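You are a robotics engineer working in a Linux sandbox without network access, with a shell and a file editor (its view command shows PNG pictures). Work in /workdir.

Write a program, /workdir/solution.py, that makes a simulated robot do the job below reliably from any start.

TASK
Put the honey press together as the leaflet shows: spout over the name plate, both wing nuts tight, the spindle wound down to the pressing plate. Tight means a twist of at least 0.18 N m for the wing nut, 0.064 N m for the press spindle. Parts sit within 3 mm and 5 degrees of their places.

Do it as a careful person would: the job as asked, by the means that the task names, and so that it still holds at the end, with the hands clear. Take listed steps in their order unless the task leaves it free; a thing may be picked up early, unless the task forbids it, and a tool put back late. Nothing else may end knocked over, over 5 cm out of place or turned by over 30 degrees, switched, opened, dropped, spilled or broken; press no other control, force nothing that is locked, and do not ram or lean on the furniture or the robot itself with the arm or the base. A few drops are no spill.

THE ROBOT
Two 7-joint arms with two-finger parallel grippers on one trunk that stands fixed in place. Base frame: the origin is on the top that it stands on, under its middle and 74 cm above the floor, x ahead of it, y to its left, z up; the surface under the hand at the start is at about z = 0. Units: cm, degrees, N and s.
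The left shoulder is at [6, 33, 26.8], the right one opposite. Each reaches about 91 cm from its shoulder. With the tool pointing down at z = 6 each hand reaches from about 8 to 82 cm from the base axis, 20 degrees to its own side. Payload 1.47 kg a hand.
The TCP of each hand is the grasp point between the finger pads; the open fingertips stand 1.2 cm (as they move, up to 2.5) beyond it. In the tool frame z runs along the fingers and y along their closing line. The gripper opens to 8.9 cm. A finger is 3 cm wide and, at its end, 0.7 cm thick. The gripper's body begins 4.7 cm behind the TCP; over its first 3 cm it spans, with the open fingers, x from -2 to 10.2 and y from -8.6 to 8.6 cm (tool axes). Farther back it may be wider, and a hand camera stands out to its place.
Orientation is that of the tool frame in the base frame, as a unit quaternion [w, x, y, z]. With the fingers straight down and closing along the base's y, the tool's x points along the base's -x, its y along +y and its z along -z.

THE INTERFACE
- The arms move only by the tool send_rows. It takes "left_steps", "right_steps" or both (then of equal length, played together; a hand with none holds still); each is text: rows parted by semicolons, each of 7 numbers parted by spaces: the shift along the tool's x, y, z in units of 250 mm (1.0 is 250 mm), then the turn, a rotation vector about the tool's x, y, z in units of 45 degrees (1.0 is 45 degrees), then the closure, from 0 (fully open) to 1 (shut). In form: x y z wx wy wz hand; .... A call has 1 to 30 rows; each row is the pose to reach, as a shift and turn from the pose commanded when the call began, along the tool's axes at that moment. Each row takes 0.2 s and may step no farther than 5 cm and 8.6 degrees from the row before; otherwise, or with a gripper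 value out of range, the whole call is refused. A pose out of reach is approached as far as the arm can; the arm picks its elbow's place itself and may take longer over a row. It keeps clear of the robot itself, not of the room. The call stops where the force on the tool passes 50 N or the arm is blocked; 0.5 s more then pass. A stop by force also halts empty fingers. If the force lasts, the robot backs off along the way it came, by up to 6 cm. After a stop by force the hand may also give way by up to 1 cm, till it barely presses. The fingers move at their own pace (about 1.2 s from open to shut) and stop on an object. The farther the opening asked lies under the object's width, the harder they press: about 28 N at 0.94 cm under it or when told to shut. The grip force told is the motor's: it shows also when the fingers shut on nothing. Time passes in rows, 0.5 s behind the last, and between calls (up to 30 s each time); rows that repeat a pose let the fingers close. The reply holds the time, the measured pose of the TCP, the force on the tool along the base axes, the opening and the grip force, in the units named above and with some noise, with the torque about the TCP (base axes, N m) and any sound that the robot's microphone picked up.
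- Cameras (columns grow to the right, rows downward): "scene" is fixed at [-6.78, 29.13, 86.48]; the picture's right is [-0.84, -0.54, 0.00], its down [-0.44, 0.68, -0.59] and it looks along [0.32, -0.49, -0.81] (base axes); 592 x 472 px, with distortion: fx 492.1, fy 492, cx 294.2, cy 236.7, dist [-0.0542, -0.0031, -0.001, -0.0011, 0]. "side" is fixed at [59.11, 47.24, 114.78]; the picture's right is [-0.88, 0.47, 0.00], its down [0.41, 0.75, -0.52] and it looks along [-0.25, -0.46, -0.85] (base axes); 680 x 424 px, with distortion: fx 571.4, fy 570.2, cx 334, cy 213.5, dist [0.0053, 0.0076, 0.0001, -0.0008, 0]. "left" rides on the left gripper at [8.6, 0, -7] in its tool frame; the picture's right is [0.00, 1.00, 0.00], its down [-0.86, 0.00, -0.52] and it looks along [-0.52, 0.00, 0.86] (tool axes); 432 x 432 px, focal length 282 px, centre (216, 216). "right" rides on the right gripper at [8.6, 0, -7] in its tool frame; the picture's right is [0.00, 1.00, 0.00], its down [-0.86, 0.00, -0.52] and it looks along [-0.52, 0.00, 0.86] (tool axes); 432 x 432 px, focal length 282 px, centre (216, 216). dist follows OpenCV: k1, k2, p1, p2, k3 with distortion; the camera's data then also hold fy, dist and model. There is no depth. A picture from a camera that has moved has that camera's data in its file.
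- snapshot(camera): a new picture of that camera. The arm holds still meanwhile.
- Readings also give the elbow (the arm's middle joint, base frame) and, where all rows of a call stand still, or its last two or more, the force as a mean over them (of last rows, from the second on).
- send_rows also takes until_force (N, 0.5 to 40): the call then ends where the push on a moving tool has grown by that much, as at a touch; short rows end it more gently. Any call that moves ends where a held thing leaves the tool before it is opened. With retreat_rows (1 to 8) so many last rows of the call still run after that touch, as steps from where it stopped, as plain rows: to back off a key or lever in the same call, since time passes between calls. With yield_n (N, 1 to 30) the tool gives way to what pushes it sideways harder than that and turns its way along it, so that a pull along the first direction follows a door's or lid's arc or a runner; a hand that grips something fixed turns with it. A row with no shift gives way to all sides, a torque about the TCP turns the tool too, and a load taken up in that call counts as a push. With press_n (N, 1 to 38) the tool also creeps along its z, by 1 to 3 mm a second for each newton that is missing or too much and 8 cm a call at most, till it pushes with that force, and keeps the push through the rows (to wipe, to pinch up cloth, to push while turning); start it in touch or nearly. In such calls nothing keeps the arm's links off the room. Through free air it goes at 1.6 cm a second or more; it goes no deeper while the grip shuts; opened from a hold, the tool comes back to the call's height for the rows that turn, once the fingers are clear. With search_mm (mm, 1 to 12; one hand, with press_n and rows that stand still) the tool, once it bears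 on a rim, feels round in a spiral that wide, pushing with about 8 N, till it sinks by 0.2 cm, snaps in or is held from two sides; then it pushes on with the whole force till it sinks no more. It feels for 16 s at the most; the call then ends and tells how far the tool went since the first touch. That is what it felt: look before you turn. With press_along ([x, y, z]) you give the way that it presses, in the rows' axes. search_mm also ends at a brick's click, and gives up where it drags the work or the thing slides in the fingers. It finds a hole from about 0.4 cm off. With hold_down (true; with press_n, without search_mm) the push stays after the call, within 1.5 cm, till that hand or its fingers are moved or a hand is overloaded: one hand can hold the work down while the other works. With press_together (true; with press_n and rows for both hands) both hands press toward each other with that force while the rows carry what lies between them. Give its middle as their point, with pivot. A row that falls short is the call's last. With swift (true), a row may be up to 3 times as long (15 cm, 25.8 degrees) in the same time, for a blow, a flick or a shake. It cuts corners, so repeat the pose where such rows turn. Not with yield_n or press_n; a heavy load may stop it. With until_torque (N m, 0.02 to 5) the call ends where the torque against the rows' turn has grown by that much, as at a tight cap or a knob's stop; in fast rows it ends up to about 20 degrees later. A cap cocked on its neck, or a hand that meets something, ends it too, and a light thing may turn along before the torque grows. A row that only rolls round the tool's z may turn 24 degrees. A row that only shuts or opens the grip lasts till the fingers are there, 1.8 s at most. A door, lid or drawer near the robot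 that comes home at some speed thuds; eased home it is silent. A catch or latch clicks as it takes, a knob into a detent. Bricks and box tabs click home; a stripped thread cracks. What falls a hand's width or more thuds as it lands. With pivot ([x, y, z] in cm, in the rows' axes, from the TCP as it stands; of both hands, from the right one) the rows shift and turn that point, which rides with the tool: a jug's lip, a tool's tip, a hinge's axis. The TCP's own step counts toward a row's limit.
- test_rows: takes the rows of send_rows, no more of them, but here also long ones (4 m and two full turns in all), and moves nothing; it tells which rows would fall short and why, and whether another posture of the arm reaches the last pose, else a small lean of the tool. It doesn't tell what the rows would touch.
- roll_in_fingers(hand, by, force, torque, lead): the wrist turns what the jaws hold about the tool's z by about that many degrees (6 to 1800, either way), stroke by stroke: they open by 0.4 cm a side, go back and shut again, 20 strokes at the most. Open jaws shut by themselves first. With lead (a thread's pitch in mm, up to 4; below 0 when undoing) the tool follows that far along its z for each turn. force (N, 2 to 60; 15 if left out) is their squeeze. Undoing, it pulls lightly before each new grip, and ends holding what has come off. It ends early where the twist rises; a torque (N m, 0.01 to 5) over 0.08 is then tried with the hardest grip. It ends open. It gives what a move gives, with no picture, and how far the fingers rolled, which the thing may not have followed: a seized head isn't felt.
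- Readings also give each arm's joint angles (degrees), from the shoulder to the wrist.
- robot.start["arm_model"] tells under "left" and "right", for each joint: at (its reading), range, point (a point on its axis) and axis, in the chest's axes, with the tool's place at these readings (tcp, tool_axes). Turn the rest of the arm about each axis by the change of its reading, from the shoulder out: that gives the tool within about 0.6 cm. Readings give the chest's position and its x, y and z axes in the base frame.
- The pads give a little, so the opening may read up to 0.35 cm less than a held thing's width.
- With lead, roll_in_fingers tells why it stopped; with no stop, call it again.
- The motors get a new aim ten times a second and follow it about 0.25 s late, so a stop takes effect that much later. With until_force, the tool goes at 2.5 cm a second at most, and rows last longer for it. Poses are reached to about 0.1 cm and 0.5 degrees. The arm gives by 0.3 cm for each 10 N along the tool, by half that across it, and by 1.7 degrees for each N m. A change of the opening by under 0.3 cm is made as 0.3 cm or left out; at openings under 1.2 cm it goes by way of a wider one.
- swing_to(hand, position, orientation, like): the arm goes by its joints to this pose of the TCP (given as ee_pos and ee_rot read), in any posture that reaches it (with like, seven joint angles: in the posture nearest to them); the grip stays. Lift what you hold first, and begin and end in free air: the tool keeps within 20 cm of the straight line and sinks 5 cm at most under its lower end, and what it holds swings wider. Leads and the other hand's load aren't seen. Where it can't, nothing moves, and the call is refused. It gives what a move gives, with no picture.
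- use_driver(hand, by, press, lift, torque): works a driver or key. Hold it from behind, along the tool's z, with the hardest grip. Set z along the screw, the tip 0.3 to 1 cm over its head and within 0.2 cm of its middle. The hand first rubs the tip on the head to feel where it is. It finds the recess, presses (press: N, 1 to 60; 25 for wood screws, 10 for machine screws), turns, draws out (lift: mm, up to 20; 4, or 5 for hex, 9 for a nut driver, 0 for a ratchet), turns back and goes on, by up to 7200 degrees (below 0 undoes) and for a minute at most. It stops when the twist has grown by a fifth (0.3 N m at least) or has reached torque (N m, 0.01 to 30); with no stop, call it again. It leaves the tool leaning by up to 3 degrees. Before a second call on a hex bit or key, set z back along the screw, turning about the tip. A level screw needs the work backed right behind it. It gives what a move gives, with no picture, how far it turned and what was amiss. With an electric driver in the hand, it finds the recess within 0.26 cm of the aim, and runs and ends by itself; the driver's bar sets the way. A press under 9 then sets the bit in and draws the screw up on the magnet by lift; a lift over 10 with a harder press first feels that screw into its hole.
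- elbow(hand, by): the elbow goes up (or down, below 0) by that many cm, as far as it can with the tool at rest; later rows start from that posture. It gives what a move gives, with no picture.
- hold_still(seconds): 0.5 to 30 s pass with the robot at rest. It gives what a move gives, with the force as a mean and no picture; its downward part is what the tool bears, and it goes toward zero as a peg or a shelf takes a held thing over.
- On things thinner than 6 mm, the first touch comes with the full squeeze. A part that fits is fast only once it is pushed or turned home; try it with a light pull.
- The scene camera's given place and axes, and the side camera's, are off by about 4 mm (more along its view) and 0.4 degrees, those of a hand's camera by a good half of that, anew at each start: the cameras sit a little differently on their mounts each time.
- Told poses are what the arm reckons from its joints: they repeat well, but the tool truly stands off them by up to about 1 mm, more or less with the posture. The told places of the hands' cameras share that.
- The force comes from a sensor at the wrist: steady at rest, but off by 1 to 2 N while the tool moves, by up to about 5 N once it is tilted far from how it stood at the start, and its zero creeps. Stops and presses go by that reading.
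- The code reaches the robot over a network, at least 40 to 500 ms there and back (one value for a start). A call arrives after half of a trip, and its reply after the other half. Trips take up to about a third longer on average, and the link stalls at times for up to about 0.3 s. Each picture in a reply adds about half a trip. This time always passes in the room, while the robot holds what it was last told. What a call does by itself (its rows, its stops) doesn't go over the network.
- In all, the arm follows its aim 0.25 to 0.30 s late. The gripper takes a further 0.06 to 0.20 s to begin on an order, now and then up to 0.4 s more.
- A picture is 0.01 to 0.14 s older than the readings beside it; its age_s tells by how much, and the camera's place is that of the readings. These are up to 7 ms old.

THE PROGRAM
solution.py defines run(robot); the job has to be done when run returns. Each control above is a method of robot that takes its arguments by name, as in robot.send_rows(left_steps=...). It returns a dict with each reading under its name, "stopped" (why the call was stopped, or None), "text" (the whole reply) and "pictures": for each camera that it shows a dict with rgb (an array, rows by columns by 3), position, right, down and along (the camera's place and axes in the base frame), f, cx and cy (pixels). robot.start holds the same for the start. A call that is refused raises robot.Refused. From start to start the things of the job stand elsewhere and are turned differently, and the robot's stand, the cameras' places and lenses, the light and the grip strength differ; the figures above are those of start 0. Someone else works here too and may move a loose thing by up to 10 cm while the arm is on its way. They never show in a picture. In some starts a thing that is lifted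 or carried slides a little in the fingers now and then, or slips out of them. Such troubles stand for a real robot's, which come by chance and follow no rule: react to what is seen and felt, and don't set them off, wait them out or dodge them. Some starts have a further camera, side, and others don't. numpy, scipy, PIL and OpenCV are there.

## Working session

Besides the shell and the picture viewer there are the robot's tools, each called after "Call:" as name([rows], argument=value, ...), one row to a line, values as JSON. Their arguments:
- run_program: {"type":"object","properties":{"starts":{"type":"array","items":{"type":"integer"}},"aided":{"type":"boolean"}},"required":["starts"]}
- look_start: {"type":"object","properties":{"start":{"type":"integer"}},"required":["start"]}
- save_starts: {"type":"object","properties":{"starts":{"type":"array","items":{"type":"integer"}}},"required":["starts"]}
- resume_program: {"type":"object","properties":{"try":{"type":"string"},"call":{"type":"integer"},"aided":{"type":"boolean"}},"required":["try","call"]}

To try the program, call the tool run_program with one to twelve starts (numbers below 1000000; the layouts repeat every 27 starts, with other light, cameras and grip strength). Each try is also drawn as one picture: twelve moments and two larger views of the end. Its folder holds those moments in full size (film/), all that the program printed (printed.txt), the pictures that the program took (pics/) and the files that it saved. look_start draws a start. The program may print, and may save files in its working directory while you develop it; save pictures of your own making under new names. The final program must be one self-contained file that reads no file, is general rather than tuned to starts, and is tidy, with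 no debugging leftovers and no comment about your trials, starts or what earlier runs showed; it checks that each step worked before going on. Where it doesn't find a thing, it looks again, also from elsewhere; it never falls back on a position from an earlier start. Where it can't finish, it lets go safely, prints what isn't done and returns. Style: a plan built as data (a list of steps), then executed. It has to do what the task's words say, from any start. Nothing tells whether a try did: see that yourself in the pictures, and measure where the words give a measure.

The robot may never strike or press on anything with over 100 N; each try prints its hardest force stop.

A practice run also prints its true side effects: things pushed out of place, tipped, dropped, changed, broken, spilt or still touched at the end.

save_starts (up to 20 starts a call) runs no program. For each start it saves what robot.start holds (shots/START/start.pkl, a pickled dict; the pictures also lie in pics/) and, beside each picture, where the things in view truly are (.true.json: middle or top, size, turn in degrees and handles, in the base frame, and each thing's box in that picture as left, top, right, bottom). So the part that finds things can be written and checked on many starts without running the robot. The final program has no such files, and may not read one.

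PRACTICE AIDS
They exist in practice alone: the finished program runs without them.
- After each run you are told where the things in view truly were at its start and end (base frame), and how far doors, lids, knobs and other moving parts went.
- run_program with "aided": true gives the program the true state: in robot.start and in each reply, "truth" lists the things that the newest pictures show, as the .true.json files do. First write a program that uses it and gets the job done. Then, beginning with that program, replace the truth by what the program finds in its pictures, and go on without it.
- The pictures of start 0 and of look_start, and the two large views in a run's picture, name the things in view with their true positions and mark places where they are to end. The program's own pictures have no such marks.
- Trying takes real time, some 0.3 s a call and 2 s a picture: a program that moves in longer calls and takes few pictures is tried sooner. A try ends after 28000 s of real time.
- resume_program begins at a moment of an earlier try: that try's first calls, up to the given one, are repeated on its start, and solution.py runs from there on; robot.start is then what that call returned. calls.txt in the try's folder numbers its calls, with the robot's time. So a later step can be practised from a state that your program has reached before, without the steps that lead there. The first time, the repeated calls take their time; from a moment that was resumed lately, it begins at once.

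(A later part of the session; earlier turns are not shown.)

```bash
cd /workdir && cat src/10_geom.py src/20_parts.py src/50_arm.py
```

```text
"""Assembles the honey press as its leaflet shows.

The hand cameras find the parts, whose models are fitted to the edges in the pictures. A model
of the arms chooses grips and postures that keep clear of the room. The job is the list PLAN at
the end of this file; every step is checked by a look, or by the twist felt, before the next.
Lengths are in cm, angles in degrees, poses are 4 x 4 matrices in the base frame.
"""
import contextlib
import copy
import itertools
import math
from dataclasses import dataclass, replace

import cv2
import numpy as np
from scipy import ndimage
from scipy.sparse.csgraph import dijkstra
from scipy.spatial.transform import Rotation


class Setback(Exception):
    """A step did not work out this time and may be tried again."""


# ---------------------------------------------------------------------------- poses

def pose(position=(0, 0, 0), axes=None):
    T = np.eye(4)
    T[:3, 3] = position
    if axes is not None:
        T[:3, :3] = axes
    return T


def shift(x=0.0, y=0.0, z=0.0):
    return pose((x, y, z))


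def turn(axis, angle):
    return pose(axes=Rotation.from_euler(axis, angle, degrees=True).as_matrix())


def nudge(v):
    """The pose given by a shift v[:3] and a rotation vector v[3:6]."""
    return pose(v[:3], cv2.Rodrigues(np.radians(np.array(v[3:6], float)))[0])


def inverse(T):
    return pose(-T[:3, :3].T @ T[:3, 3], T[:3, :3].T)


def apply(T, points):
    return points @ T[:3, :3].T + T[:3, 3]


def difference(A, B):
    """The shift and rotation vector that lead from A to B, along A's axes."""
    D = inverse(A) @ B
    return np.r_[D[:3, 3], Rotation.from_matrix(D[:3, :3]).as_rotvec(degrees=True)]


def apart(A, B):
    """Distance and angle between two poses."""
    v = difference(A, B)
    return np.linalg.norm(v[:3]), np.linalg.norm(v[3:])


def heading(T):
    """The direction of a pose's x axis, seen from above."""
    return math.degrees(math.atan2(T[1, 0], T[0, 0]))


def lean(T):
    """The angle between a pose's z axis and the vertical."""
    return math.degrees(math.acos(np.clip(T[2, 2], -1, 1)))


def wrap(angle, period=360):
    return (angle + period / 2) % period - period / 2


def unit(v):
    return v / np.maximum(np.linalg.norm(v, axis=-1, keepdims=True), 1e-9)


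def standing(x, y, z=0.0, yaw=0.0):
    return shift(x, y, z) @ turn('z', yaw)


def levelled(T, z):
    return standing(*T[:2, 3], z, heading(T))


def circle(radius, count):
    angles = np.linspace(0, 2 * np.pi, count, endpoint=False)
    return radius * np.c_[np.cos(angles), np.sin(angles)]


DOWN = turn('y', 180)


# ---------------------------------------------------------------------------- solids

class Solid:
    """A convex prism or a tube along its own z. It serves for clearance, sight and edges.

    Its colour is the one seen from above. Without foot, the edges at its lower end do not show from above.
    """

    def __init__(self, span, outline=None, radius=None, bore=0.0, at=None, colour=None, foot=True):
        self.span, self.radius, self.bore, self.colour, self.foot = span, radius, bore, colour, foot
        self.outline = None if outline is None else np.array(outline, float)
        self.normals = np.array([[0, 0, -1.0], [0, 0, 1.0]])
        self.offsets = np.array([-span[0], span[1]], float)
        if outline is not None:
            side = np.roll(self.outline, -1, 0) - self.outline
            out = unit(np.c_[side[:, 1], -side[:, 0]])
            out *= np.sign(np.sum(out * (self.outline - self.outline.mean(0)), 1))[:, None]
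            self.normals = np.r_[self.normals, np.c_[out, np.zeros(len(out))]]
            self.offsets = np.r_[self.offsets, np.sum(out * self.outline, 1)]
        self.at = np.eye(4)
        self.corners = np.array([(x, y, z) for x, y in (circle(radius, 16) if outline is None else outline) for z in span])
        self.move(self.at if at is None else at)

    def move(self, T):
        self.at, self.corners = T @ self.at, apply(T, self.corners)
        self.bounds = np.array([self.corners.min(0), self.corners.max(0)])
        return self

    def placed(self, T):
        return copy.copy(self).move(T)

    def distance(self, points):
        """Signed distance of points from the surface; never too large."""
        local = self.at[:3, :3].T @ (points.reshape(-1, 3) - self.at[:3, 3]).T
        along = np.maximum(self.span[0] - local[2], local[2] - self.span[1])
        if self.outline is None:
            across = np.sqrt(local[0] ** 2 + local[1] ** 2)
            across = np.maximum(across - self.radius, self.bore - across if self.bore else -np.inf)
        else:
            across = (self.normals[2:] @ local - self.offsets[2:, None]).max(0)
        outside = np.sqrt(np.maximum(along, 0) ** 2 + np.maximum(across, 0) ** 2)
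        return (outside + np.minimum(np.maximum(along, across), 0)).reshape(points.shape[:-1])

    def hides(self, eye, points):
        """Which of the points the solid hides from the eye."""
        back = inverse(self.at)
        eye = apply(back, eye)
        ray = apply(back, points) - eye
        slope = ray @ self.normals.T
        t = (self.offsets - 0.01 - self.normals @ eye) / np.where(np.abs(slope) < 1e-9, 1e-9, slope)
        enter = np.where(slope <= -1e-9, t, 0).max(1)
        leave = np.where(slope > -1e-9, t, 1).min(1)
        hollow = 0
        if self.outline is None:
            a, b = np.sum(ray[:, :2] ** 2, 1) + 1e-12, ray[:, :2] @ eye[:2]

            def chord(radius):
                half = np.sqrt(np.maximum(b * b - a * (eye[:2] @ eye[:2] - radius ** 2), 0))
                return np.maximum(enter, (-b - half) / a), np.minimum(leave, (half - b) / a)

            enter, leave = chord(self.radius - 0.02)
            if self.bore:
                first, last = chord(self.bore + 0.02)
                hollow = np.maximum(last - first, 0)
        return (leave - enter - hollow) * np.linalg.norm(ray, axis=1) > 0.01

    def edges(self, eye, step):
        """Points on the edges and on the contour seen from the eye, and their tangents."""
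        lines, points, tangents = [], [], []
        ex, ey, ez = apply(inverse(self.at), eye)
        ends = self.span if self.foot or ez < self.span[0] else self.span[1:]
        if self.outline is None:
            for radius, z in itertools.product({self.radius, self.bore} - {0}, ends):
                x, y = circle(1, max(12, int(2 * np.pi * radius / step))).T
                points.append(np.c_[radius * x, radius * y, np.full(len(x), z)])
                tangents.append(np.c_[-y, x, 0 * x])
            if math.hypot(ex, ey) > self.radius:
                for side in (-1, 1):
                    a = math.atan2(ey, ex) + side * math.acos(self.radius / math.hypot(ex, ey))
                    lines.append([(self.radius * math.cos(a), self.radius * math.sin(a), z) for z in self.span])
        else:
            facing = self.normals[2:, :2] @ (ex, ey) > self.offsets[2:]
            sharp = (facing != np.roll(facing, 1)) | (len(facing) == 4)
            for a, b, shows in zip(self.outline, np.roll(self.outline, -1, 0), sharp):
                lines += [[(*a, z), (*b, z)] for z in ends] + [[(*a, z) for z in self.span]] * int(shows)
        for a, b in np.array(lines, float).reshape(-1, 2, 3):
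            count = int(np.linalg.norm(b - a) / step + 0.5)
            points.append(a + (b - a) * ((np.arange(count) + 0.5) / max(count, 1))[:, None])
            tangents.append(np.tile(unit(b - a), (count, 1)))
        return apply(self.at, np.concatenate(points)), np.concatenate(tangents) @ self.at[:3, :3].T


def box(xs, ys, zs, **more):
    return Solid(zs, [(xs[0], ys[0]), (xs[1], ys[0]), (xs[1], ys[1]), (xs[0], ys[1])], **more)


def tube(radius, span, bore=0.0, **more):
    return Solid(span, radius=radius, bore=bore, **more)


def placed(solids, T):
    return [solid.placed(T) for solid in solids]


def concealed(eye, points, solids):
    """Which of the points some solid hides from the eye."""
    hidden = np.zeros(len(points), bool)
    line = np.linspace(eye, points.mean(0), 12)
    slack = np.linalg.norm(line[1] - line[0]) + np.linspace(0, np.linalg.norm(points - line[-1], axis=1).max(), 12)
    for solid in solids:
        if np.any(solid.distance(line) < slack):
            hidden |= solid.hides(eye, points)
    return hidden


# ---------------------------------------------------------------------------- the parts
# Each part has its origin in the middle of its underside, with z up as it ends up in the press.
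# The frame's name plate faces its -x; the pan's spout lies along its x.

POST = 7.8            # from the middle of the frame to each post
BASE_TOP = 1.8
SHOULDER = 13.5       # where the cross bar rests on the posts
STUD_TOP = 16.0
PAN_FLOOR = 0.4
COMB_TOP = 5.2
BAR_TOP = 1.6
BUSH_TOP = 2.4
PLATE_TOP = 4.85
KNOB_BOTTOM = 7.6
WING = [(0.8, 0.18), (1.7, 0.65), (2.0, 1.9), (1.73, 2.18), (1.25, 2.18), (0.8, 1.3)]
KNOB = [(2.46 * math.cos(a), 2.46 * math.sin(a)) for lobe in range(0, 360, 60) for a in np.radians([lobe - 7, lobe + 7])]

SHAPES = {
    'frame': [box((-6.69, 6.69), (-9.95, 9.95), (0.65, 1.63), colour='red'),
              tube(6.47, (BASE_TOP, 2.28), 6.06, foot=False)]
    + [tube(radius, span, at=shift(y=y)) for y in (-POST, POST)
       for radius, span in ((0.72, (BASE_TOP, SHOULDER)), (0.37, (SHOULDER, 15.92)))],
    'pan': [tube(5.82, (0, 3), 5.53, colour='grey', foot=False), tube(4.73, (PAN_FLOOR, 1.08), 4.52, foot=False),
            tube(0.55, (5.8, 8.8), at=shift(z=1.0) @ turn('y', 90))],
    'basket': [tube(4.3, (0, 8), 4.04, colour='yellow', foot=False), tube(4.04, (0, 5.25), foot=False)],
    'plate': [tube(3.93, (0, 0.7), colour='grey', foot=False), tube(1.1, (0.7, 4.78))],
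    'bar': [box((-9.69, 9.69), (-1.49, 1.49), (0, 1.57), colour='red'), tube(1.37, (BAR_TOP, BUSH_TOP), 0.76)]
    + [tube(0.44, (1.56, 1.58), at=shift(x), foot=False) for x in (-POST, POST)],
    'nut': [tube(0.89, (0, 1.2), 0.42, colour='amber')]
    + [Solid((-0.16, 0.16), WING, at=turn('z', a) @ turn('x', 90), colour='amber') for a in (0, 180)],
    'spindle': [Solid((KNOB_BOTTOM, 9.1), KNOB, colour='black'), tube(0.57, (0.85, KNOB_BOTTOM), colour='grey'),
                tube(0.4, (0, 0.85))],
    'rest': [box((-7, 7), (-2.2, 2.2), (0, 0.77), colour='wood'), tube(1.7, (0.8, 4), 0.63)]
    + [tube(0.25, (0.8, 1.7), at=shift(x)) for x in (-5, 5)],
    'leaflet': [Solid((-21, 21), [(-9.6, 0), (9.6, 0), (8.75, 26.2)], at=turn('x', 90), colour='other')],
}


@dataclass
class Lie:
    """A way for a thing to lie about."""
    at: np.ndarray
    period: float           # the angle through which the pose is turned in a search; 0 if the thing is round
    leeway: tuple = (0.8, 0.8, 0.05, 0.3, 0.3, 5)       # how far it may stray along and about its own axes
    colour: str = None      # how it looks from above, if not as when it stands


LIES = {
    'frame': [Lie(shift(), 180)],
    'leaflet': [Lie(turn('z', -30), 60, (2, 2, 0.05, 0.1, 0.5, 4))],
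    'rest': [Lie(shift(), 180)],
    'basket': [Lie(shift(), 0), Lie(shift(0, 4, 4.3) @ turn('x', 90), 0, (0.8, 0.05, 0.8, 0.3, 12, 0), 'grey')],
    'pan': [Lie(shift(), 0)],
    'plate': [Lie(shift(), 0)],
    'bar': [Lie(shift(), 180), Lie(shift(z=BUSH_TOP) @ turn('x', 180), 180, (0.8, 0.8, 0.05, 0.3, 2, 5))]
    + [Lie(turn('z', a) @ shift(0, 0.8, 1.5) @ turn('x', 90), 180, (0.8, 0.05, 0.8, 0.3, 5, 0.3)) for a in (0, 180)],
    'spindle': [Lie(shift(z=0.8), 60, (0.8, 0.8, 0.2, 2, 2, 15)), Lie(shift(z=9.1) @ turn('x', 180), 60, (0.8, 0.8, 0.05, 0.3, 0.3, 15))]
    + [Lie(shift(0, 5, 0.45) @ turn('x', 73) @ turn('z', roll), 360, (0.8, 0.4, 0.8, 5, 8, 12)) for roll in (0, 30)],
    'nut': [Lie(shift(z=0.6), 180, (0.5, 0.5, 0.6, 2, 2, 15)),
            Lie(shift(0, 1.1, 1.1) @ turn('x', 90), 360, (0.5, 0.5, 0.5, 4, 15, 8))],
}


# ---------------------------------------------------------------------------- driving the arms

class Arm:
    """One arm with its gripper and camera."""

    def __init__(self, robot, side, readings):
        self.robot, self.side, self.readings = robot, side, readings
        self.chain = Chain(robot.start['arm_model'][side], np.array(robot.start['chest position']))
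        self.closure = 1 - self.reading('gripper_width') / WIDEST
        self.mount = np.zeros(6)            # how the camera truly sits, against what is told
        self.held, self.load = None, None   # the part in the fingers, and its pose in the tool's frame
        self.grip = None
        self.aim = self.tool                # the pose last commanded, from which the rows count

    def reading(self, name):
        return np.array(self.readings[f'{self.side}_{name}'], float)

    @property
    def tool(self):
        w, x, y, z = self.reading('ee_rot')
        return pose(self.reading('ee_pos'), Rotation.from_quat([x, y, z, w]).as_matrix())

    @property
    def joints(self):
        return self.reading('joint angles')

    @property
    def opening(self):
        return float(self.reading('gripper_width'))

    def call(self, control, **arguments):
        try:
            reply = getattr(self.robot, control)(**arguments)
        except self.robot.Refused as refusal:
            raise Setback(f'{control} was refused: {refusal}') from None
        self.readings.update(reply)
        return reply

    def unhindered(self, reply):
        if reply['stopped']:
            raise Setback(f'the {self.side} arm was {reply["stopped"].split(";")[0]}')

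    def send(self, rows, **options):
        """Sends rows, each a shift and a rotation vector along the tool's axes."""
        text = '; '.join(' '.join(f'{v:.5f}' for v in [*(row[:3] / 25), *(row[3:] / 45), np.clip(self.closure, 0, 1)])
                         for row in rows)
        aim = self.aim @ nudge(rows[-1])
        reply = self.call('send_rows', **{f'{self.side}_steps': text}, **options)
        distance, angle = apart(aim, self.tool)
        as_told = distance < 0.2 and angle < 1 and not reply['stopped'] and 'press_n' not in options
        self.aim = aim @ nudge(0.3 * difference(aim, self.tool)) if as_told else self.tool
        return reply

    def glide(self, goal, step=3.0, **options):
        """Moves straight toward the goal; gives the last reply, which may tell of a stop."""
        while True:
            move = difference(self.aim, goal)
            count = max(1, math.ceil(max(np.linalg.norm(move[:3]) / step, np.linalg.norm(move[3:]) / 8)))
            rows = [move * k / count for k in range(1, min(count, 30) + 1)]
            aim = self.aim @ nudge(rows[-1])
            reply = self.send(rows, **options)
            if count <= 30 or reply['stopped'] or apart(self.tool, aim)[0] > 1 or apart(self.tool, aim)[1] > 3:
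                return reply

    def move(self, goal, step=3.0, exact=False):
        """Moves straight to the goal, and with exact corrects what is left over."""
        for _ in range(3):
            self.unhindered(self.glide(goal, step))
            distance, angle = apart(self.tool, goal)
            if distance < (0.07 if exact else 0.3) and angle < (0.3 if exact else 1.2):
                return
        if distance > 0.3 or angle > 1.2:
            raise Setback(f'the {self.side} arm fell short')

    def feel(self, goal, step=1.0, force=6):
        """Moves straight toward the goal until it touches something; gives the way that is left."""
        self.glide(goal, step, until_force=force)
        return apart(self.tool, goal)[0]

    def orbit(self, middle, angle, pitch, step=8, **options):
        """Turns the tool clockwise about the vertical through a point, sinking as on a thread."""
        tool, count = self.aim, math.ceil(angle / step)
        rows = []
        for part in np.arange(1, count + 1) / count * angle:
            goal = standing(*middle[:2], -pitch * part / 360, -part) @ shift(*-middle[:2]) @ tool
            rows.append(np.r_[difference(tool, goal)[:3], -part * tool[2, :3]])
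        return self.send(rows, **options)

    def roll(self, angle):
        count = max(1, math.ceil(abs(angle) / 20))
        self.unhindered(self.send([np.r_[np.zeros(5), angle * k / count] for k in range(1, count + 1)]))

    def swing(self, posture):
        """Goes by the joints to a posture; tells whether the arm took that posture.

        It goes in pieces so short that the tool keeps near a straight line and that neither the elbow
        nor the wrist sinks much more than the tool, for else the robot picks another posture.
        """
        start = self.joints
        frames = self.chain.frames(np.linspace(start, posture, 21))
        path, heights = frames[:, 7, :3, 3], frames[:, [3, 5], 2, 3]
        chord = np.linspace(path[0], path[-1], 21)
        reply = None
        if np.linalg.norm(path - chord, axis=1).max() < 14 and path[:, 2].min() > chord[:, 2].min() - 3 \
                and np.max(heights[0] - heights) < 4.5 + max(0, path[0, 2] - path[-1, 2]) \
                and np.all(np.abs(posture - start) < [90, 90, 90, 90, 150, 150, 150]):
            x, y, z, w = Rotation.from_matrix(frames[-1, 7, :3, :3]).as_quat()
            with contextlib.suppress(Setback):
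                reply = self.call('swing_to', hand=self.side, position=path[-1].tolist(),
                                  orientation=[w, x, y, z], like=posture.tolist())
        if reply is None:
            return np.abs(posture - start).max() > 6 and self.swing((start + posture) / 2) and self.swing(posture)
        self.aim = self.tool
        self.unhindered(reply)
        return np.abs(self.joints - posture).max() < 12

    def open(self, width):
        self.closure = 1 - width / WIDEST
        self.send([np.zeros(6)])

    def rest(self, seconds=0.5):
        self.call('hold_still', seconds=seconds)

    def picture(self):
        self.rest()
        return View(self.call('snapshot', camera=self.side)['pictures'][self.side], self)
```

```bash
cd /workdir && cat src/60_hands.py src/65_move.py
```

```text
# ---------------------------------------------------------------------------- grips

@dataclass(eq=False)
class Grip:
    at: np.ndarray          # the tool's pose in the part's frame
    width: float            # of the part between the pads
    opening: float          # of the jaws on the way in and out
    cost: float = 0.0
    beside: float = 0.0     # how far along its x the hand comes down before it slides to the grip
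    back: float = 0.0       # how far it draws back along its z before it rises from the part
    rough: bool = False     # whether the part may turn in the jaws as they close

    def holds(self, opening):
        return opening > 0.2 if self.rough else abs(opening - self.width) < min(0.6, 0.1 + self.width / 5)

    def entry(self, T):
        return T @ self.at @ shift(self.beside)


def pinch(point, azimuth, tilt, depth, width):
    """The tool pose whose jaws close level along the azimuth and reach depth below the point.

    The tool leans by tilt about the closing line; above 0, its camera is on the upper side.
    """
    c, s = math.cos(math.radians(tilt)), abs(math.sin(math.radians(tilt)))
    from_tip = max((depth - 1.5 * s) / c, min(depth / (c + s), 0.6))
    aside = math.copysign(1.5 - (depth - from_tip * c) / s, tilt) if s > 1e-6 else 0.0
    return shift(*point) @ turn('z', azimuth - 90) @ DOWN @ turn('y', tilt) \
        @ shift(aside, 0, from_tip - fingertip(width))


TILTS = (0, 15, -15, 30)
OVERTURNED = 140    # a part that leans by more has to be laid on its side first


def wall_grips(radius, rim, depth, width, azimuths):
    return [Grip(pinch(apply(turn('z', a), np.array([radius, 0, rim - 0.5])), a + flip, tilt, depth - 0.5, width),
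                 width, 2.6, abs(tilt) / 12) for a in azimuths for flip in (0, 180) for tilt in TILTS]


def upright_grips(kind):
    """The ways to hold a part that stands as it will in the press."""
    if kind == 'pan':
        return wall_grips(5.6, 3.0, 1.6, 0.4, [a for a in range(-150, 181, 15) if abs(a) > 25])
    if kind == 'basket':
        return [Grip(pinch((0, 0, z), a, tilt, 1.0, 8.6), 8.6, WIDEST, abs(tilt) / 12 + z - 5.8, beside)
                for a in range(0, 360, 20) for tilt in TILTS for z in (5.8, 7.0) for beside in (3.2, -3.2)]
    if kind == 'plate':
        return [Grip(pinch((0, 0, 3.8), a, tilt, 1.0, 2.2), 2.2, 4.2, abs(tilt) / 12)
                for a in range(0, 360, 20) for tilt in TILTS]
    if kind == 'bar':
        return [Grip(pinch((x, 0, 0.9), a, tilt, 0.65, 3.0), 3.0, 5.0, abs(tilt) / 6 + 2 * abs(x))
                for a in (90, -90) for x in (0, -3, 3) for tilt in TILTS]
    if kind == 'nut':
        return [Grip(pinch((0, 0, 0.9), a, tilt, 0.75, 1.8), 1.8, 3.2, abs(tilt) / 12) for a in (90, -90) for tilt in TILTS] \
            + [Grip(pinch((0, 0, 1.9), a, tilt, 1.5, 4.0), 4.0, 5.2, 4 + abs(tilt) / 12) for a in (0, 180) for tilt in TILTS]
    return [Grip(pinch((0, 0, 8.4), a, tilt, 1.0 + abs(tilt) / 50, 4.8), 4.8, 6.6, abs(tilt) / 12)
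            for a in range(30, 390, 60) for tilt in TILTS]


def righting_grips(kind, T):
    """The grips in which a part that has fallen over, and lies at the pose T, can be turned back."""
    back, along = inverse(T), heading(T @ turn('y', -90))
    if lean(T) > OVERTURNED:
        return rough_grips(kind, T)
    if kind == 'basket':
        return [Grip(back @ pinch(apply(T, np.array([0, 0, 6.5])), along + side, tilt, 1.0, 8.6), 8.6, WIDEST, abs(tilt - 40) / 20)
                for side in (90, -90) for tilt in (50, 35, 20, 0, -15, -30)]
    if kind == 'spindle':
        return [Grip(back @ pinch(apply(T, np.array([0, 0, 8.35])), along + 90, tilt, depth, 4.7), 4.7, 6.4,
                     abs(tilt - 40) / 20 + 2 - depth) for tilt in (50, 40, 30, 15, 0) for depth in (2.0, 1.4)]
    if kind == 'nut' and abs(T[2, 0]) < 0.45:
        # The jaws take it from wing tip to wing tip, and follow its roll as far as the table lets them.
        middle, bank = apply(T, np.array([0, 0, 1.8])), 0.6 * math.atan(T[2, 0] / T[2, 1])
        deepest = middle[2] + 0.1 - 2.7 * abs(math.sin(bank))
        return [Grip(turn('z', math.degrees(bank)) @ back @ pinch(middle, along + side, tilt, depth, 4.0), 4.0, 5.2,
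                     cost + abs(tilt) / 30 / depth + 4 * (min(deepest, 1.0) - depth))
                for side, tilt, cost in ((-90, 0, 0), (-90, -10, 0), (-90, -20, 0), (-90, -30, 0), (90, 35, 0), (90, 50, 0), (90, 0, 6))
                for depth in {min(deepest, 1.0), min(deepest, 0.65)} if abs(tilt) < 15 or depth > 0.62]
    if kind == 'bar' and abs(T[2, 1]) > 0.9:
        return [Grip(back @ pinch(apply(T, np.array([0, 0, 1.2])) + [0, 0, 0.6], along + side, tilt, 0.6, 2.4), 2.4, 3.4,
                     abs(tilt) / 12, back=3) for side in (0, 180) for tilt in (0, 15, -15)]
    return []


def rough_grips(kind, T):
    """Grips on a part however it lies; best are those where the pads meet it at places that face each other."""
    solids, grips = SHAPES[kind], []
    middle = shift(*bulk(kind)[:, :3].mean(0))
    along = heading(T @ turn('y', -90)) if lean(T) > 25 else heading(T)
    for azimuth, tilt in itertools.product(range(0, 360, 15), (0, 15, -15, -30, 35, 50)):
        tool = middle @ pose(axes=(inverse(T) @ turn('z', along + azimuth) @ DOWN @ turn('y', tilt))[:3, :3])
        eye = (tool @ shift(z=-500))[:3, 3]
        x, y, z = apply(inverse(tool), np.concatenate([solid.edges(eye, 0.1)[0] for solid in solids])).T
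        for aside, tips in itertools.product(np.arange(-3, 3.1, 0.5), z.min() + np.arange(0.6, 3.5, 0.3)):
            between, well_on = (np.abs(x - aside) < 1.6) & (z < tips + 0.1), (np.abs(x - aside) < 1.2) & (z < tips - 0.3)
            if not well_on.any():
                continue
            low, high = y[between].min(), y[between].max()
            a, b = (np.c_[x, z][well_on & touches] for touches in (y < low + 0.06, y > high - 0.06))
            if len(a) and len(b) and high - low < 8.3:
                skew = np.linalg.norm(np.maximum(0, np.maximum(a.min(0) - b.max(0), b.min(0) - a.max(0)))) / (high - low)
                both = np.r_[a, b]
                cost = 8 * skew + np.linalg.norm(both.mean(0)) / 2 + 0.3 / (0.2 + np.ptp(both, axis=0).max()) \
                    + np.hypot(aside - both[:, 0].mean(), tips - 0.8 - both[:, 1].mean()) / 2 \
                    + abs(tilt) / 60 + 3 * math.sin(math.radians(2 * azimuth)) ** 2
                ends = tool @ shift(aside, (low + high) / 2, tips)
                if skew < 0.6 and (T @ ends)[2, 3] > 0.1 + 1.5 * abs((T @ ends)[2, 0]):
                    grips.append(Grip(ends @ shift(z=-fingertip(high - low)), high - low,
                                      min(WIDEST, math.ceil(2 * (high - low + 0.8)) / 2), cost, rough=True))
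    return grips


def toppling(kind, T):
    """Attitudes in which a part that lay at T is let go, so that it comes to stand, or else to lie on its side; best first."""
    if lean(T) > OVERTURNED:
        return [turn('x', angle) @ turn('z', roll) for angle in (105, -105, 120, -120) for roll in (0, 90)[:1 + (kind != 'bar')]]
    return [turn('x', math.copysign(angle, T[2, 1])) for angle in ((35, 42, 49) if kind == 'bar' else (10, 20, 30))]


def shifts(kind, T):
    """Ways to bring a part elsewhere on the table, as grips and the attitudes to leave it in; best first."""
    level = nudge(np.r_[0, 0, 0, unit(np.cross(T[:3, 2], (0, 0, 1))) * (lean(T) - 86)]) @ T if 97 < lean(T) < 120 else T
    if lean(T) > 25:
        if kind != 'spindle':
            yield righting_grips(kind, T), toppling(kind, T)
        yield righting_grips(kind, T), [level]
    elif kind == 'basket':
        yield wall_grips(4.03, 8.0, 2.1, 0.5, range(0, 360, 20)), [shift()]
    elif kind != 'spindle':
        yield upright_grips(kind), [shift()]
    yield rough_grips(kind, T), [level]


def resting(kind, T):
    """The poses in which a part may come to rest when it is let go at T."""
    if lean(T) < 55 and kind != 'spindle':
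        return [levelled(T, 0)]
    if kind == 'nut' and abs(T[2, 0]) < 0.2:
        return [T @ turn('z', roll) for roll in (18, -18)]
    return [T]


def bulk(kind):
    """Spheres that enclose a part, for its clearance while it is carried."""
    def ring(radius, z, size):
        return [(radius * math.cos(a), radius * math.sin(a), z, size) for a in np.radians(np.arange(0, 360, 30))]

    return np.array({
        'pan': ring(4.6, 1.5, 1.7) + [(0, 0, 1.5, 1.6), (7.9, 0, 1.0, 1.0)],
        'basket': ring(3.0, 1.5, 1.7) + ring(3.0, 4, 1.7) + ring(3.0, 6.5, 1.7),
        'plate': ring(3.0, 0.6, 1.1) + [(0, 0, 1.2, 1.3)],
        'bar': [(x, 0, 1.0, 1.7) for x in np.linspace(-8.5, 8.5, 11)],
        'nut': [(0, 0, 0.8, 1.1), (1.3, 0, 1.4, 1.0), (-1.3, 0, 1.4, 1.0)],
        'spindle': ring(1.6, 8.4, 1.1) + [(0, 0, z, 0.7) for z in np.linspace(0.6, 7, 7)]}[kind])
# ---------------------------------------------------------------------------- moving about

PARKED = {'left': np.array([-10.0, -20, 0, 95, 0, 105, 0]), 'right': np.array([-8.0, -50, 8, 95, 0, 105, 0])}
QUICK, THOROUGH = 800, 4000     # efforts for the search of postures


class NoRoom(Setback):
    """The arm cannot get there and keep clear of the room."""


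def kind_of(name):
    return name.split()[0]


def shape_of(name, T):
    return placed(SHAPES[kind_of(name)], T)


def lifted(T, spheres, height):
    """A pose raised, if need be, until the spheres that ride with it are above a height."""
    return shift(z=max(0, height - np.min(apply(T, spheres[:, :3])[:, 2] - spheres[:, 3]))) @ T


class Bench:
    """What is known of the room: the table's corner between two walls, the things and the clutter.

    Until it has been seen, the walls are taken to be as near as the arms allow, and the back of
    the table to be full of tall things.
    """

    def __init__(self):
        self.corner = np.array([64.0, -47.0])
        self.clutter = [box((45, 200), (-200, 200), (0, 28))]
        self.poses = {}

    def things(self, without=()):
        return self.clutter + [solid for name, T in self.poses.items() if name not in without for solid in shape_of(name, T)]

    def travel_height(self):
        """The height above which the hand and its load clear the press."""
        return 3 + max([STUD_TOP + 1.2] + [solid.corners[:, 2].max() for name, T in self.poses.items()
                                           if name != 'leaflet' for solid in shape_of(name, T)])

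    def solids(self, without=(), floor=0):
        x, y = self.corner
        return [box((-40, 200), (-200, 200), (-50, floor)), box((x, 300), (-300, 300), (0, 300)),
                box((-300, 300), (-300, y), (0, 300))] + self.things(without)

    def part_gap(self, name, poses, table=False):
        """How far a part stays from all else, in each of an array of poses."""
        spheres = bulk(kind_of(name))
        gaps = room_gap(carried(poses.reshape(-1, 4, 4), spheres), spheres[:, 3], self.solids([name])[not table:])
        return gaps.reshape(poses.shape[:-2])


class Mover:
    """Takes one arm at a time to where it is needed, while the other is parked.

    The hand travels high, and goes straight down to its work and straight up from it.
    """

    def __init__(self, robot, bench):
        readings = dict(robot.start)
        self.bench, self.effort = bench, QUICK
        self.arms = [Arm(robot, side, readings) for side in ('right', 'left')]

    def other(self, arm):
        return self.arms[1 - self.arms.index(arm)]

    def rest_of_robot(self, arm, posture):
        other = self.other(arm)
        return np.concatenate([beads(*piece) for piece in MAST]
                              + [other.chain.column, other.chain.body(posture, WIDEST) + [0, 0, 0, 2.5]])

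    def room(self, arm, openings, without=()):
        """The room for work. A part may turn a little in the fingers, and use up half of the hand's margin."""
        return Room(self.bench.solids([*without, arm.held]), self.rest_of_robot(arm, PARKED[self.other(arm).side]),
                    openings, HAND_MARGIN / (2 if arm.held else 1))

    def travel(self, arm, held, load, openings=None, parked=True):
        """The room for travel with a part at the pose load in the hand."""
        spheres = bulk(kind_of(held)) if held else np.zeros((0, 4))
        spheres[:, :3] = apply(load if held else np.eye(4), spheres[:, :3])
        other = self.other(arm)
        return Room(self.bench.solids([held], floor=10), self.rest_of_robot(arm, PARKED[other.side] if parked else other.joints),
                    openings or (arm.opening,), TRAVEL_MARGIN, spheres)

    def rise(self, arm):
        up = lifted(arm.tool, self.travel(arm, arm.held, arm.load).hand, self.bench.travel_height())
        if apart(arm.tool, up)[0] > 0.5:
            arm.unhindered(arm.glide(up, step=2))

    def swing(self, arm, posture, room):
        for tilt in (20, 70, 70) if arm.held else (180, 180):
            way = arm.chain.way(arm.joints, posture, room, tilt)
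            if way and all(arm.swing(q) for q in way):
                return
        raise NoRoom(f'there is no clear way for the {arm.side} arm')

    def park(self, arm):
        if np.abs(arm.joints - PARKED[arm.side]).max() > 12:
            self.rise(arm)
            self.swing(arm, PARKED[arm.side], self.travel(arm, arm.held, arm.load, parked=False))

    def plan(self, arm, routes, openings=None, without=(), carrying=None):
        """The routes that this arm can run, best first. Each gains two corners at the height for
        travel: one well clear of the walls, and one straight above its beginning.

        With carrying, a (part, load, posture), the plan is for a later moment.
        """
        if not routes:
            return []
        if carrying is None:
            self.rise(arm)
        held, load, posture = carrying or (arm.held, arm.load, arm.joints)
        travel, height = self.travel(arm, held, load, openings), self.bench.travel_height()
        tops = np.array([lifted(route.corners[0], travel.hand, height) for route in routes])
        entries = np.array([shift(-x, y) @ tops for x in (0, 2) for y in (0, 2)])
        first = np.argmax([travel.hand_gap(tools) >= 0 for tools in entries], 0)
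        routes = [Route([entries[first[k], k], tops[k], *route.corners], route.cost, route.choice)
                  for k, route in enumerate(routes)]
        routes = solve(arm.chain, posture, routes, self.room(arm, openings or (arm.opening,), without), travel, self.effort)
        return [route for route in routes if not held or route.straight or route.posture[5] * posture[5] > 0]

    def start(self, arm, routes):
        """Brings the arm above the beginning of the first planned route that it can get to."""
        self.park(self.other(arm))
        tried, before = [], arm.joints
        for route in routes:
            if len(tried) < 6 and all(np.abs(route.posture - posture).max() > 25 for posture in tried):
                tried.append(route.posture)
                with contextlib.suppress(NoRoom):
                    if route.straight and np.abs(arm.joints - before).max() < 3:
                        arm.move(route.corners[0])
                    else:
                        self.swing(arm, route.posture, self.travel(arm, arm.held, arm.load))
                    arm.move(route.corners[1])
                    return route
        raise NoRoom(f'the {arm.side} arm has no room')

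    def go(self, arm, routes, openings=None, without=()):
        return self.start(arm, self.plan(arm, routes, openings, without))

    def look(self, arm, point, distances, tilts, azimuths, spots=None, without=()):
        """Takes a picture of a point. The choices are dicts of value: cost; spots should be in sight."""
        routes = []
        for (distance, a), (tilt, b), (azimuth, c) in itertools.product(distances.items(), tilts.items(), azimuths.items()):
            tool = viewpoint(point, azimuth, tilt, distance)
            hidden = 0 if spots is None else np.mean(concealed((tool @ CAMERA)[:3, 3], spots, self.bench.things(without)))
            routes.append(Route([tool], a + b + c + 8 * hidden))
        arm.move(self.go(arm, routes).corners[-1], step=2)
        return arm.picture()


def viewpoint(point, azimuth, tilt, distance):
    """The tool pose that shows a point a little above the picture's middle, clear of the fingers."""
    sight = np.array([-math.sin(math.radians(24)), 0, math.cos(math.radians(24))])
    return shift(*point) @ turn('z', azimuth + 180) @ DOWN @ turn('y', tilt) @ shift(*-(CAMERA[:3, 3] + distance * sight))


def around(azimuth):
    """Azimuths to choose from, with their costs."""
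    return {azimuth + aside: abs(aside) / 25 for aside in (0, 30, -30, 60, -60)}
```

```bash
cd /workdir && cat src/45_find.py src/70_scout.py
```

```text
# ---------------------------------------------------------------------------- finding things

class Map:
    """A level grid on which several pictures are laid over each other. Known solids are left out."""

    def __init__(self, views, low, high, cell, known):
        self.views, self.low, self.cell, self.known = views, np.array(low), cell, known
        self.places = np.stack(np.meshgrid(*[np.arange(a, b, cell) for a, b in zip(low, high)]), -1)
        self.shape, self.sights = self.places.shape[:2], {}

    def sight(self, view, z):
        """Where the cells at height z show in a picture, and whether they do."""
        if (view, z) not in self.sights:
            eye = view.camera[:3, 3]
            points = apply(inverse(view.camera), np.dstack([self.places, np.full(self.shape, z)]))
            pixels = view.pixels(points)
            shadows = [eye[:2] + (c[:, :2] - eye[:2]) * (eye[2] - z) / (eye[2] - c[:, 2:].clip(z, eye[2] - 1))
                       for c in (solid.corners for solid in self.known) if c[:, 2].max() > z - 0.2]
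            hidden = stencil(self.shape, [(shadow - self.low) / self.cell for shadow in shadows])
            self.sights[view, z] = pixels, view.inside(pixels) * (points[..., 2] > 1) * (1 - hidden) * pick_up(view.clear, pixels)
        return self.sights[view, z]

    def layer(self, colour, z):
        """How well the cells at height z match a colour. One sight of the table rules out all 'other'."""
        sights = [self.sight(view, z) for view in self.views]
        match = np.array([pick_up(view.colours[colour], pixels) for view, (pixels, _) in zip(self.views, sights)])
        shows = np.array([shows for _, shows in sights])
        if colour == 'other':
            return np.float32(1 - np.max((1 - match) * shows, 0))
        return np.float32(np.sum(match * shows, 0) / (np.sum(shows, 0) + 0.05))

    def match(self, colour, points, hider):
        """How well points match a colour, in the pictures that show them past what is known and the hider."""
        shows = np.array([view.sees(points, self.known + [hider]) for view in self.views])
        match = np.array([pick_up(view.colours[colour], view.project(points)[None])[0] for view in self.views])
        return np.sum(match * shows, 0) / (np.sum(shows, 0) + 0.05)

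    def extent(self):
        """The corners of the table, as far as it shows."""
        table = ndimage.binary_opening(self.layer('other', 0) < 0.4, np.ones((5, 5)))
        labels, count = ndimage.label(table)
        if not count:
            raise Setback('the table is not in sight')
        places = self.places[labels == 1 + np.bincount(labels[table] - 1).argmax()]
        return places.min(0), places.max(0)

    def clutter(self):
        """Tubes that cover the larger patches where something unknown hides the table."""
        shown = np.any([self.sight(view, 0)[1] > 0.5 for view in self.views], 0)
        hidden = ndimage.binary_closing((self.layer('other', 0) > 0.6) & shown, np.ones((3, 3)))
        sizes = cv2.distanceTransform(np.uint8(hidden), cv2.DIST_L2, 5) * self.cell
        tubes = []
        while sizes.max() > 2.3 and len(tubes) < 20:
            radius, middle = float(sizes.max()), self.places[np.unravel_index(sizes.argmax(), self.shape)]
            tubes.append(tube(radius + 0.7, (0, 15 if radius < 8 else 27), at=shift(*middle)))
            sizes[np.linalg.norm(self.places - middle, axis=2) < radius + 0.7] = 0
        return tubes

    def search(self, solids, lie, count):
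        """The places where the pattern of these solids stands out best, as (score, pose)."""
        areas = {}
        for solid in placed(solids, lie.at):
            if solid.colour:
                areas.setdefault(lie.colour or solid.colour, []).append(solid.corners)
        levels = {colour: self.layer(colour, round(2 * np.percentile(np.concatenate(corners)[:, 2], 60)) / 2)
                  for colour, corners in areas.items()}
        extent = np.hypot(*np.concatenate(sum(areas.values(), []))[:, :2].T).max()
        half = int((extent + 2) / self.cell)
        yaws = np.linspace(0, lie.period, math.ceil(lie.period / max(4, 30 / extent)) or 1, endpoint=False)
        scores = np.zeros((len(yaws), *self.shape), np.float32)
        for score, yaw in zip(scores, yaws):
            masks = {colour: stencil((2 * half + 1,) * 2, [apply(turn('z', yaw), c)[:, :2] / self.cell + half for c in corners])
                     for colour, corners in areas.items()}
            away = cv2.distanceTransform(1 - np.max(list(masks.values()), 0), cv2.DIST_L2, 5) * self.cell
            for colour, mask in masks.items():
                around = (away > 0.3) & (cv2.distanceTransform(1 - mask, cv2.DIST_L2, 5) * self.cell < 1.5)
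                kernel = (mask - around * mask.sum() / max(around.sum(), 1)) / np.sum(list(masks.values()))
                score += cv2.filter2D(levels[colour], -1, np.float32(kernel), borderType=cv2.BORDER_REPLICATE)
        best = scores.max(0)
        peaks = np.argwhere((best == ndimage.maximum_filter(best, int(3 / self.cell))) & (best > 0.15))
        return [(best[i, j], standing(*self.places[i, j], 0, yaws[scores[:, i, j].argmax()]) @ lie.at)
                for i, j in sorted(peaks, key=lambda peak: -best[tuple(peak)])[:count]]


def turned_to_spout(area, T):
    """The pan's pose, turned to where its spout shows."""
    guesses = [T @ turn('z', yaw) for yaw in range(0, 360, 4)]
    along = np.array([(x, y, 1.3) for y in (0, -1.2, 1.2) for x in (6.8, 7.4, 8.0, 8.5)])
    grey = area.match('grey', np.concatenate([apply(guess, along) for guess in guesses]), SHAPES['pan'][0].placed(T))
    contrast = grey.reshape(len(guesses), 3, -1).mean(2) @ [1, -0.5, -0.5]
    return guesses[ndimage.uniform_filter1d(contrast, 3, mode='wrap').argmax()]


def turned_to_mouth(area, T):
    """The pose of a basket on its side, turned to where its edges fit and its comb shows."""
    def merit(fit):
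        mouth = apply(fit.pose, np.c_[circle(2, 8), np.full(8, 7.8)])
        return fit.support + 0.2 * area.match('yellow', mouth, tube(4.3, (0, 7.7), at=fit.pose)).mean()

    guesses = [T @ shift(z=4) @ turn('y', angle) @ shift(z=-4) for angle in range(0, 360, 30)]
    return max((fit_pose(area.views, SHAPES['basket'], guess, LIES['basket'][1].leeway, others=area.known) for guess in guesses),
               key=merit).pose


def identify(area, kind, count=3):
    """The fits of a kind of thing on a map, best first."""
    fits = []
    for lie in LIES[kind]:
        for score, guess in area.search(SHAPES[kind], lie, count):
            fit = fit_pose(area.views, SHAPES[kind], guess, lie.leeway, others=area.known)
            turned = {'pan': turned_to_spout, 'basket': lie.colour and turned_to_mouth}.get(kind)
            if turned:
                fit = fit_pose(area.views, SHAPES[kind], turned(area, fit.pose), lie.leeway, others=area.known)
            fit.score = score
            fits.append(fit)
    return sorted(fits, key=lambda fit: -fit.score * fit.support)


def propped(kind, T):
    """Poses near T in which a part leans one way or another, as when it rests on something."""
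    corners = np.concatenate([solid.corners for solid in placed(SHAPES[kind], T)])
    middle, poses = corners.mean(0), []
    for azimuth, angle in itertools.product(range(0, 360, 45), (9, 20)):
        tip = shift(*middle) @ turn('z', azimuth) @ turn('x', angle) @ turn('z', -azimuth) @ shift(*-middle)
        poses.append(shift(z=corners[:, 2].min() - apply(tip, corners)[:, 2].min()) @ tip @ T)
    return poses


def overlaps(kind, T, solids):
    """Whether a part at T would take up much the same room as other solids."""
    points = apply(T, bulk(kind)[:, :3])
    return np.mean(np.min([solid.distance(points) for solid in solids], 0) < 0.15) > 0.4

# ---------------------------------------------------------------------------- looking about

STATIONS = [(33, -32, 180), (33, 8, 180), (30, 22, 90), (30, -5, 0), (36, -30, 0), (26, -52, -30)]
LARGE = ('leaflet', 'rest', 'basket', 'pan', 'plate', 'bar')
SMALL = ('spindle', 'nut 1', 'nut 2')
NEAR = {'pan': 25, 'basket': 24, 'plate': 22, 'bar': 25, 'nut': 18, 'spindle': 22}     # distances for a close look
FIRM = 0.27         # the least support that a fit from close by must have
SURE = 0.34         # the least, where the part may as well be elsewhere
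GOOD = 0.42         # with this much, no other fit is looked for
FEW = 50            # fewer edge points than this tell too little


class Scout:
    """Keeps the bench up to date by looking."""

    def __init__(self, mover):
        self.mover, self.bench, self.poses = mover, mover.bench, mover.bench.poses
        self.mounted = set()        # the parts that are on the press and move with it
        self.offered = {}           # where parts were last known on the press, before they were seen to sit
        self.refuted = []           # kinds and poses that a close look did not bear out
        self.calibrated, self.surveys = set(), 0
        self.feet = [arm.chain.shoulder[:2] for arm in mover.arms] + [(0, 0)]
        self.robot = [tube(radius, span, at=shift(*foot)) for foot in self.feet for radius, span in ((6.8, (0, 2)), (5, (0, 22)))]

    def area(self, views, cell, middle=None, radius=None, without=()):
        x, y = self.bench.corner
        low, high = np.array([1, y + 0.5]), np.array([x - 0.5, 52])
        if middle is not None:
            low, high = np.maximum(low, middle[:2] - radius), np.minimum(high, middle[:2] + radius)
        return Map(views, low, high, cell, self.robot + self.bench.things(without))

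    def survey(self):
        """Looks over the whole table, each time from other places, and finds all that is loose."""
        arm, views = self.mover.arms[0], []
        arm.open(WIDEST)
        aside = 5 * math.sin(2.3 * self.surveys)
        for x, y, azimuth in STATIONS:
            point = (x - aside, max(y + aside, self.bench.corner[1] + 15), 0)
            with contextlib.suppress(NoRoom):
                views.append(self.mover.look(arm, point, {52: 0, 46: 1}, {24: 0, 12: 0.7}, around(azimuth + 4 * aside)))
            if views and 'frame' not in self.poses:
                low, high = Map(views, (0, -90), (95, 40), 0.4, []).extent()
                self.bench.corner = np.array([max(high[0], self.bench.corner[0]), min(low[1], self.bench.corner[1])])
        self.surveys += 1
        self.find_frame(views)
        if arm not in self.calibrated:
            views += self.calibrate(arm)
        self.find_loose(views)

    def find_frame(self, views):
        area = self.area(views, 0.4)
        area.known = self.robot
        fits = identify(area, 'frame')
        if not fits or fits[0].score < 0.3:
            raise Setback('the frame is not in sight')
        old = self.poses.setdefault('frame', fits[0].pose)
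        new = min((fits[0].pose @ turn('z', a) for a in (0, 180)), key=lambda T: apart(old, T)[1])
        if apart(old, new)[0] > 0.5 or apart(old, new)[1] > 2:
            self.move_press(new)
            self.calibrated.clear()

    def move_press(self, frame):
        change = levelled(frame, 0) @ inverse(self.poses['frame'])
        for name in self.mounted | {'frame'}:
            self.poses[name] = change @ self.poses[name]

    def find_loose(self, views):
        self.bench.clutter = []
        for name in set(LARGE + SMALL) - self.mounted:
            self.poses.pop(name, None)
        self.poses.update(self.offered)
        self.offered.clear()
        for names, cell in ((LARGE, 0.4), (SMALL, 0.25)):
            for name in names:
                if name not in self.poses:
                    self.find(name, self.area(views, cell))
            self.bench.clutter = self.bench.clutter or self.area(views, 0.4).clutter()

    def find(self, name, area):
        """Takes the likeliest place for a thing; less likely are those where a close look has failed."""
        def merit(fit):
            return fit.score * fit.support / (1 + (apart(fit.pose, self.poses['frame'])[0] / 60) ** 2)

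        def doubt(fit):
            return sum(other == kind and apart(T, fit.pose)[0] < 3 for other, T in self.refuted)

        kind = kind_of(name)
        fits = [fit for fit in identify(area, kind, 4) if merit(fit) > 0.06
                and not (kind in NEAR and overlaps(kind, fit.pose, area.known))]
        if fits:
            self.poses[name] = max(fits, key=lambda fit: merit(fit) * 0.3 ** doubt(fit)).pose

    def calibrate(self, arm):
        """Looks at the frame from four sides and finds from that how the camera sits on the hand."""
        views, frame = [], levelled(self.poses['frame'], 0)
        for azimuth in (-90, 0, 90, 180):
            with contextlib.suppress(NoRoom):
                views.append(self.mover.look(arm, apply(frame, np.array([0, 0, 4])), {30: 0, 35: 1}, {0: 0, 10: 1}, around(azimuth)))
        solids, others = SHAPES['frame'], [solid for name in self.mounted for solid in shape_of(name, self.poses[name])]
        sights = [(view, solids, lambda v, told=view.told: inverse(told @ nudge(v[:6])) @ frame @ nudge(v[6:]), others)
                  for view in views]
        fit = fit_edges(sights, (0.15, 0.15, 0.3, 0.2, 0.2, 0.15, 0.6, 0.6, 0.005, 0.02, 0.02, 2), (8, 4, 2, 2))
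        if len(views) < 3 or fit.support < FIRM:
            raise Setback('the frame does not show clearly from all sides')
        arm.mount = fit.values[:6]
        self.calibrated.add(arm)
        self.move_press(frame @ nudge(fit.values[6:]))
        return views

    def name_plate(self):
        """Turns the frame's pose so that the name plate is on its -x side."""
        arm = self.mover.arms[0]
        face = np.array([(-6.75, y, 1.1) for y in [*np.linspace(-3, 3, 12), *np.linspace(4.2, 6, 6), *np.linspace(-6, -4.2, 6)]])
        sides = sorted((self.poses['frame'] @ turn('z', a) for a in (0, 180)), key=lambda T: -T[0, 0])
        for side in sides:
            points = apply(side, face)
            choices = {heading(side) + 180 + aside: abs(aside) / 40 for aside in (0, 20, -20, 40, -40, 55, -55)}
            with contextlib.suppress(NoRoom):
                view = self.mover.look(arm, points.mean(0), {28: 0, 22: 0.5, 34: 0.5}, {0: 0, -12: 0, 10: 9}, choices, points)
                shows = view.sees(points, self.bench.things())
                green = pick_up(view.rgb, view.project(points)[None])[0, :, 1]
                middle, flanks = green[:12][shows[:12]], green[12:][shows[12:]]
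                if min(len(middle), len(flanks)) > 3 and np.median(middle) > 1.35 * np.median(flanks):
                    self.poses['frame'] = side
                    return
        raise Setback('the name plate is not in sight')

    def pose_of(self, name):
        if name not in self.poses:
            raise Setback(f'the {kind_of(name)} is not in sight')
        return self.poses[name]

    def close_views(self, name, distance):
        """Two pictures of a part from different sides, by the first arm that has room for them."""
        middle = apply(self.pose_of(name), bulk(kind_of(name))[:, :3]).mean(0)
        spots = middle + np.c_[np.r_[circle(1.5, 4), [(0, 0)]], np.full(5, 0.5)]
        distances, tilts = {distance: 0, distance + 5: 1, distance + 11: 2}, {0: 0, 15: 0.7, -15: 2.5}
        for arm in self.mover.arms:
            with contextlib.suppress(NoRoom):
                first = self.mover.look(arm, middle, distances, tilts, dict.fromkeys(range(0, 360, 45), 0), spots, [name])
                azimuths = {heading(arm.tool) + a: (180 - abs(a)) / 60 for a in (180, 135, -135, 90, -90, 60, -60, 35, -35)}
                views = [first, self.mover.look(arm, middle, distances, tilts, azimuths, spots, [name])]
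                if arm not in self.calibrated:
                    self.calibrate(arm)
                return middle, views
        raise NoRoom(f'no arm has room to look at the {kind_of(name)}')

    def inspect(self, name):
        """Finds from close by how a part lies. Gives the pictures."""
        kind, T = kind_of(name), self.pose_of(name)
        middle, views = self.close_views(name, NEAR[kind])
        area = self.area(views, 0.15 if name in SMALL else 0.3, middle, 9 if name in SMALL else 18, [name])

        def as_known():
            return [fit_pose(views, SHAPES[kind], T, (0.25, 0.25, 0.2, 1.5, 1.5, 6), (12, 5, 2), area.known)]

        def on_table():
            return identify(area, kind, 2)

        def turned():
            return [fit_pose(views, SHAPES[kind], fit.pose @ turn('z', angle), (0.25, 0.25, 0.2, 1.5, 1.5, 10), (12, 5, 2), area.known)
                    for angle in range(20, {'pan': 360, 'nut': 180, 'spindle': 60}.get(kind, 0), 20)]

        def leaning():
            return [fit_pose(views, SHAPES[kind], guess, (0.6, 0.6, 0.6, 5, 5, 6), (12, 5, 2), area.known)
                    for guess in propped(kind, fit.pose) if kind != 'spindle' or lean(guess) > 45]

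        fit = Fit(None, 0.0, 0, T)
        trusted = lean(T) < 25 and T[2, 3] > 1.5 or kind == 'basket' and lean(T) > 25
        first = (as_known, turned, on_table) if trusted else (on_table, as_known, turned)
        for search in (*first, leaning):
            if fit.support < GOOD:
                fit = max([fit] + [other for other in search() if other.support > fit.support + 0.04
                                   and other.count > FEW and not overlaps(kind, other.pose, area.known)],
                          key=lambda other: other.support)
        if fit.support < SURE:
            self.refuted.append((kind, T))
            raise Setback(f'the {kind} is no longer where it was')
        self.poses[name] = fit.pose
        return views

    def hiders(self, views, without):
        """What may hide a thing in these pictures: the other things, and what the hand holds."""
        arm = views[0].arm
        held = shape_of(arm.held, arm.tool @ arm.load) if arm.held else []
        return held + self.bench.things([*without, *(arm.held for arm in self.mover.arms)])

    def refit(self, name, views, leeway):
        """Corrects the pose of a thing that should be about where it was. leeway is along the base axes."""
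        T = self.pose_of(name)
        leeway = np.sqrt(np.reshape(leeway, (2, 3)) ** 2 @ T[:3, :3] ** 2).ravel()
        fit = fit_pose(views, SHAPES[kind_of(name)], T, leeway, (12, 5, 2), self.hiders(views, [name]))
        if fit.support < FIRM or apart(T, fit.pose)[0] > 1:
            raise Setback(f'the {kind_of(name)} is no longer where it was')
        self.poses[name] = fit.pose
        return fit.pose

    def see_press(self, views, leeway, singly=None):
        """The poses of the frame and of all that is on it, as these pictures show them.

        They are fitted as one body, and then the part named by singly on its own.
        """
        names, T = self.mounted | {'frame'}, self.poses['frame']
        solids = [solid for name in sorted(names) for solid in shape_of(name, inverse(T) @ self.poses[name])]
        fit = fit_pose(views, solids, T, (leeway, leeway, 0.08, 0.12, 0.12, 4 * leeway), (12, 5, 2), self.hiders(views, names))
        firm = fit.support >= FIRM and apart(T, fit.pose)[0] < 1
        if not firm and fit.count > 2 * FEW:
            raise Setback('the frame is no longer where it was')
        seen = {name: (fit.pose if firm else T) @ inverse(T) @ self.poses[name] for name in names}
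        if singly:
            fit = fit_pose(views, SHAPES[singly], seen[singly], (0.06, 0.06, 0.02, 0.05, 0.05, 0.3), (3, 2),
                           self.hiders(views, [singly]))
            if fit.support >= FIRM and fit.count > FEW:
                seen[singly] = fit.pose
        return seen

    def in_hand(self, arm, view):
        """Finds how the held part sits in the fingers, even if it has slid in them."""
        down = -arm.tool[2, :3]
        pads = shift(z=fingertip(arm.opening) - 0.7) @ turn('y', math.degrees(math.atan2(down[0], down[2])))
        guesses = [(inverse(arm.grip.at), 0.03), (arm.load, 0.015)] \
            + [(shift(*slide * down) @ pads @ turn('y', angle) @ inverse(pads) @ arm.load, 0)
               for slide in (0, 0.5) for angle in (0, 6, -6, 14, -14) if slide or angle]
        fits, others = [], self.bench.things([arm.held])
        for load, favour in guesses:
            fit = fit_pose([view], shape_of(arm.held, inverse(pads) @ load), pads, (0.11, 0.05, 0.22, 2, 4, 2.5),
                           (12, 5, 2), others, held=True)
            fits.append((fit.support + favour, fit.support, fit.pose @ inverse(pads) @ load))
        _, support, load = max(fits, key=lambda fit: fit[0])
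        if support < FIRM:
            raise Setback(f'the {kind_of(arm.held)} does not sit in the fingers as it should')
        arm.load = load
```

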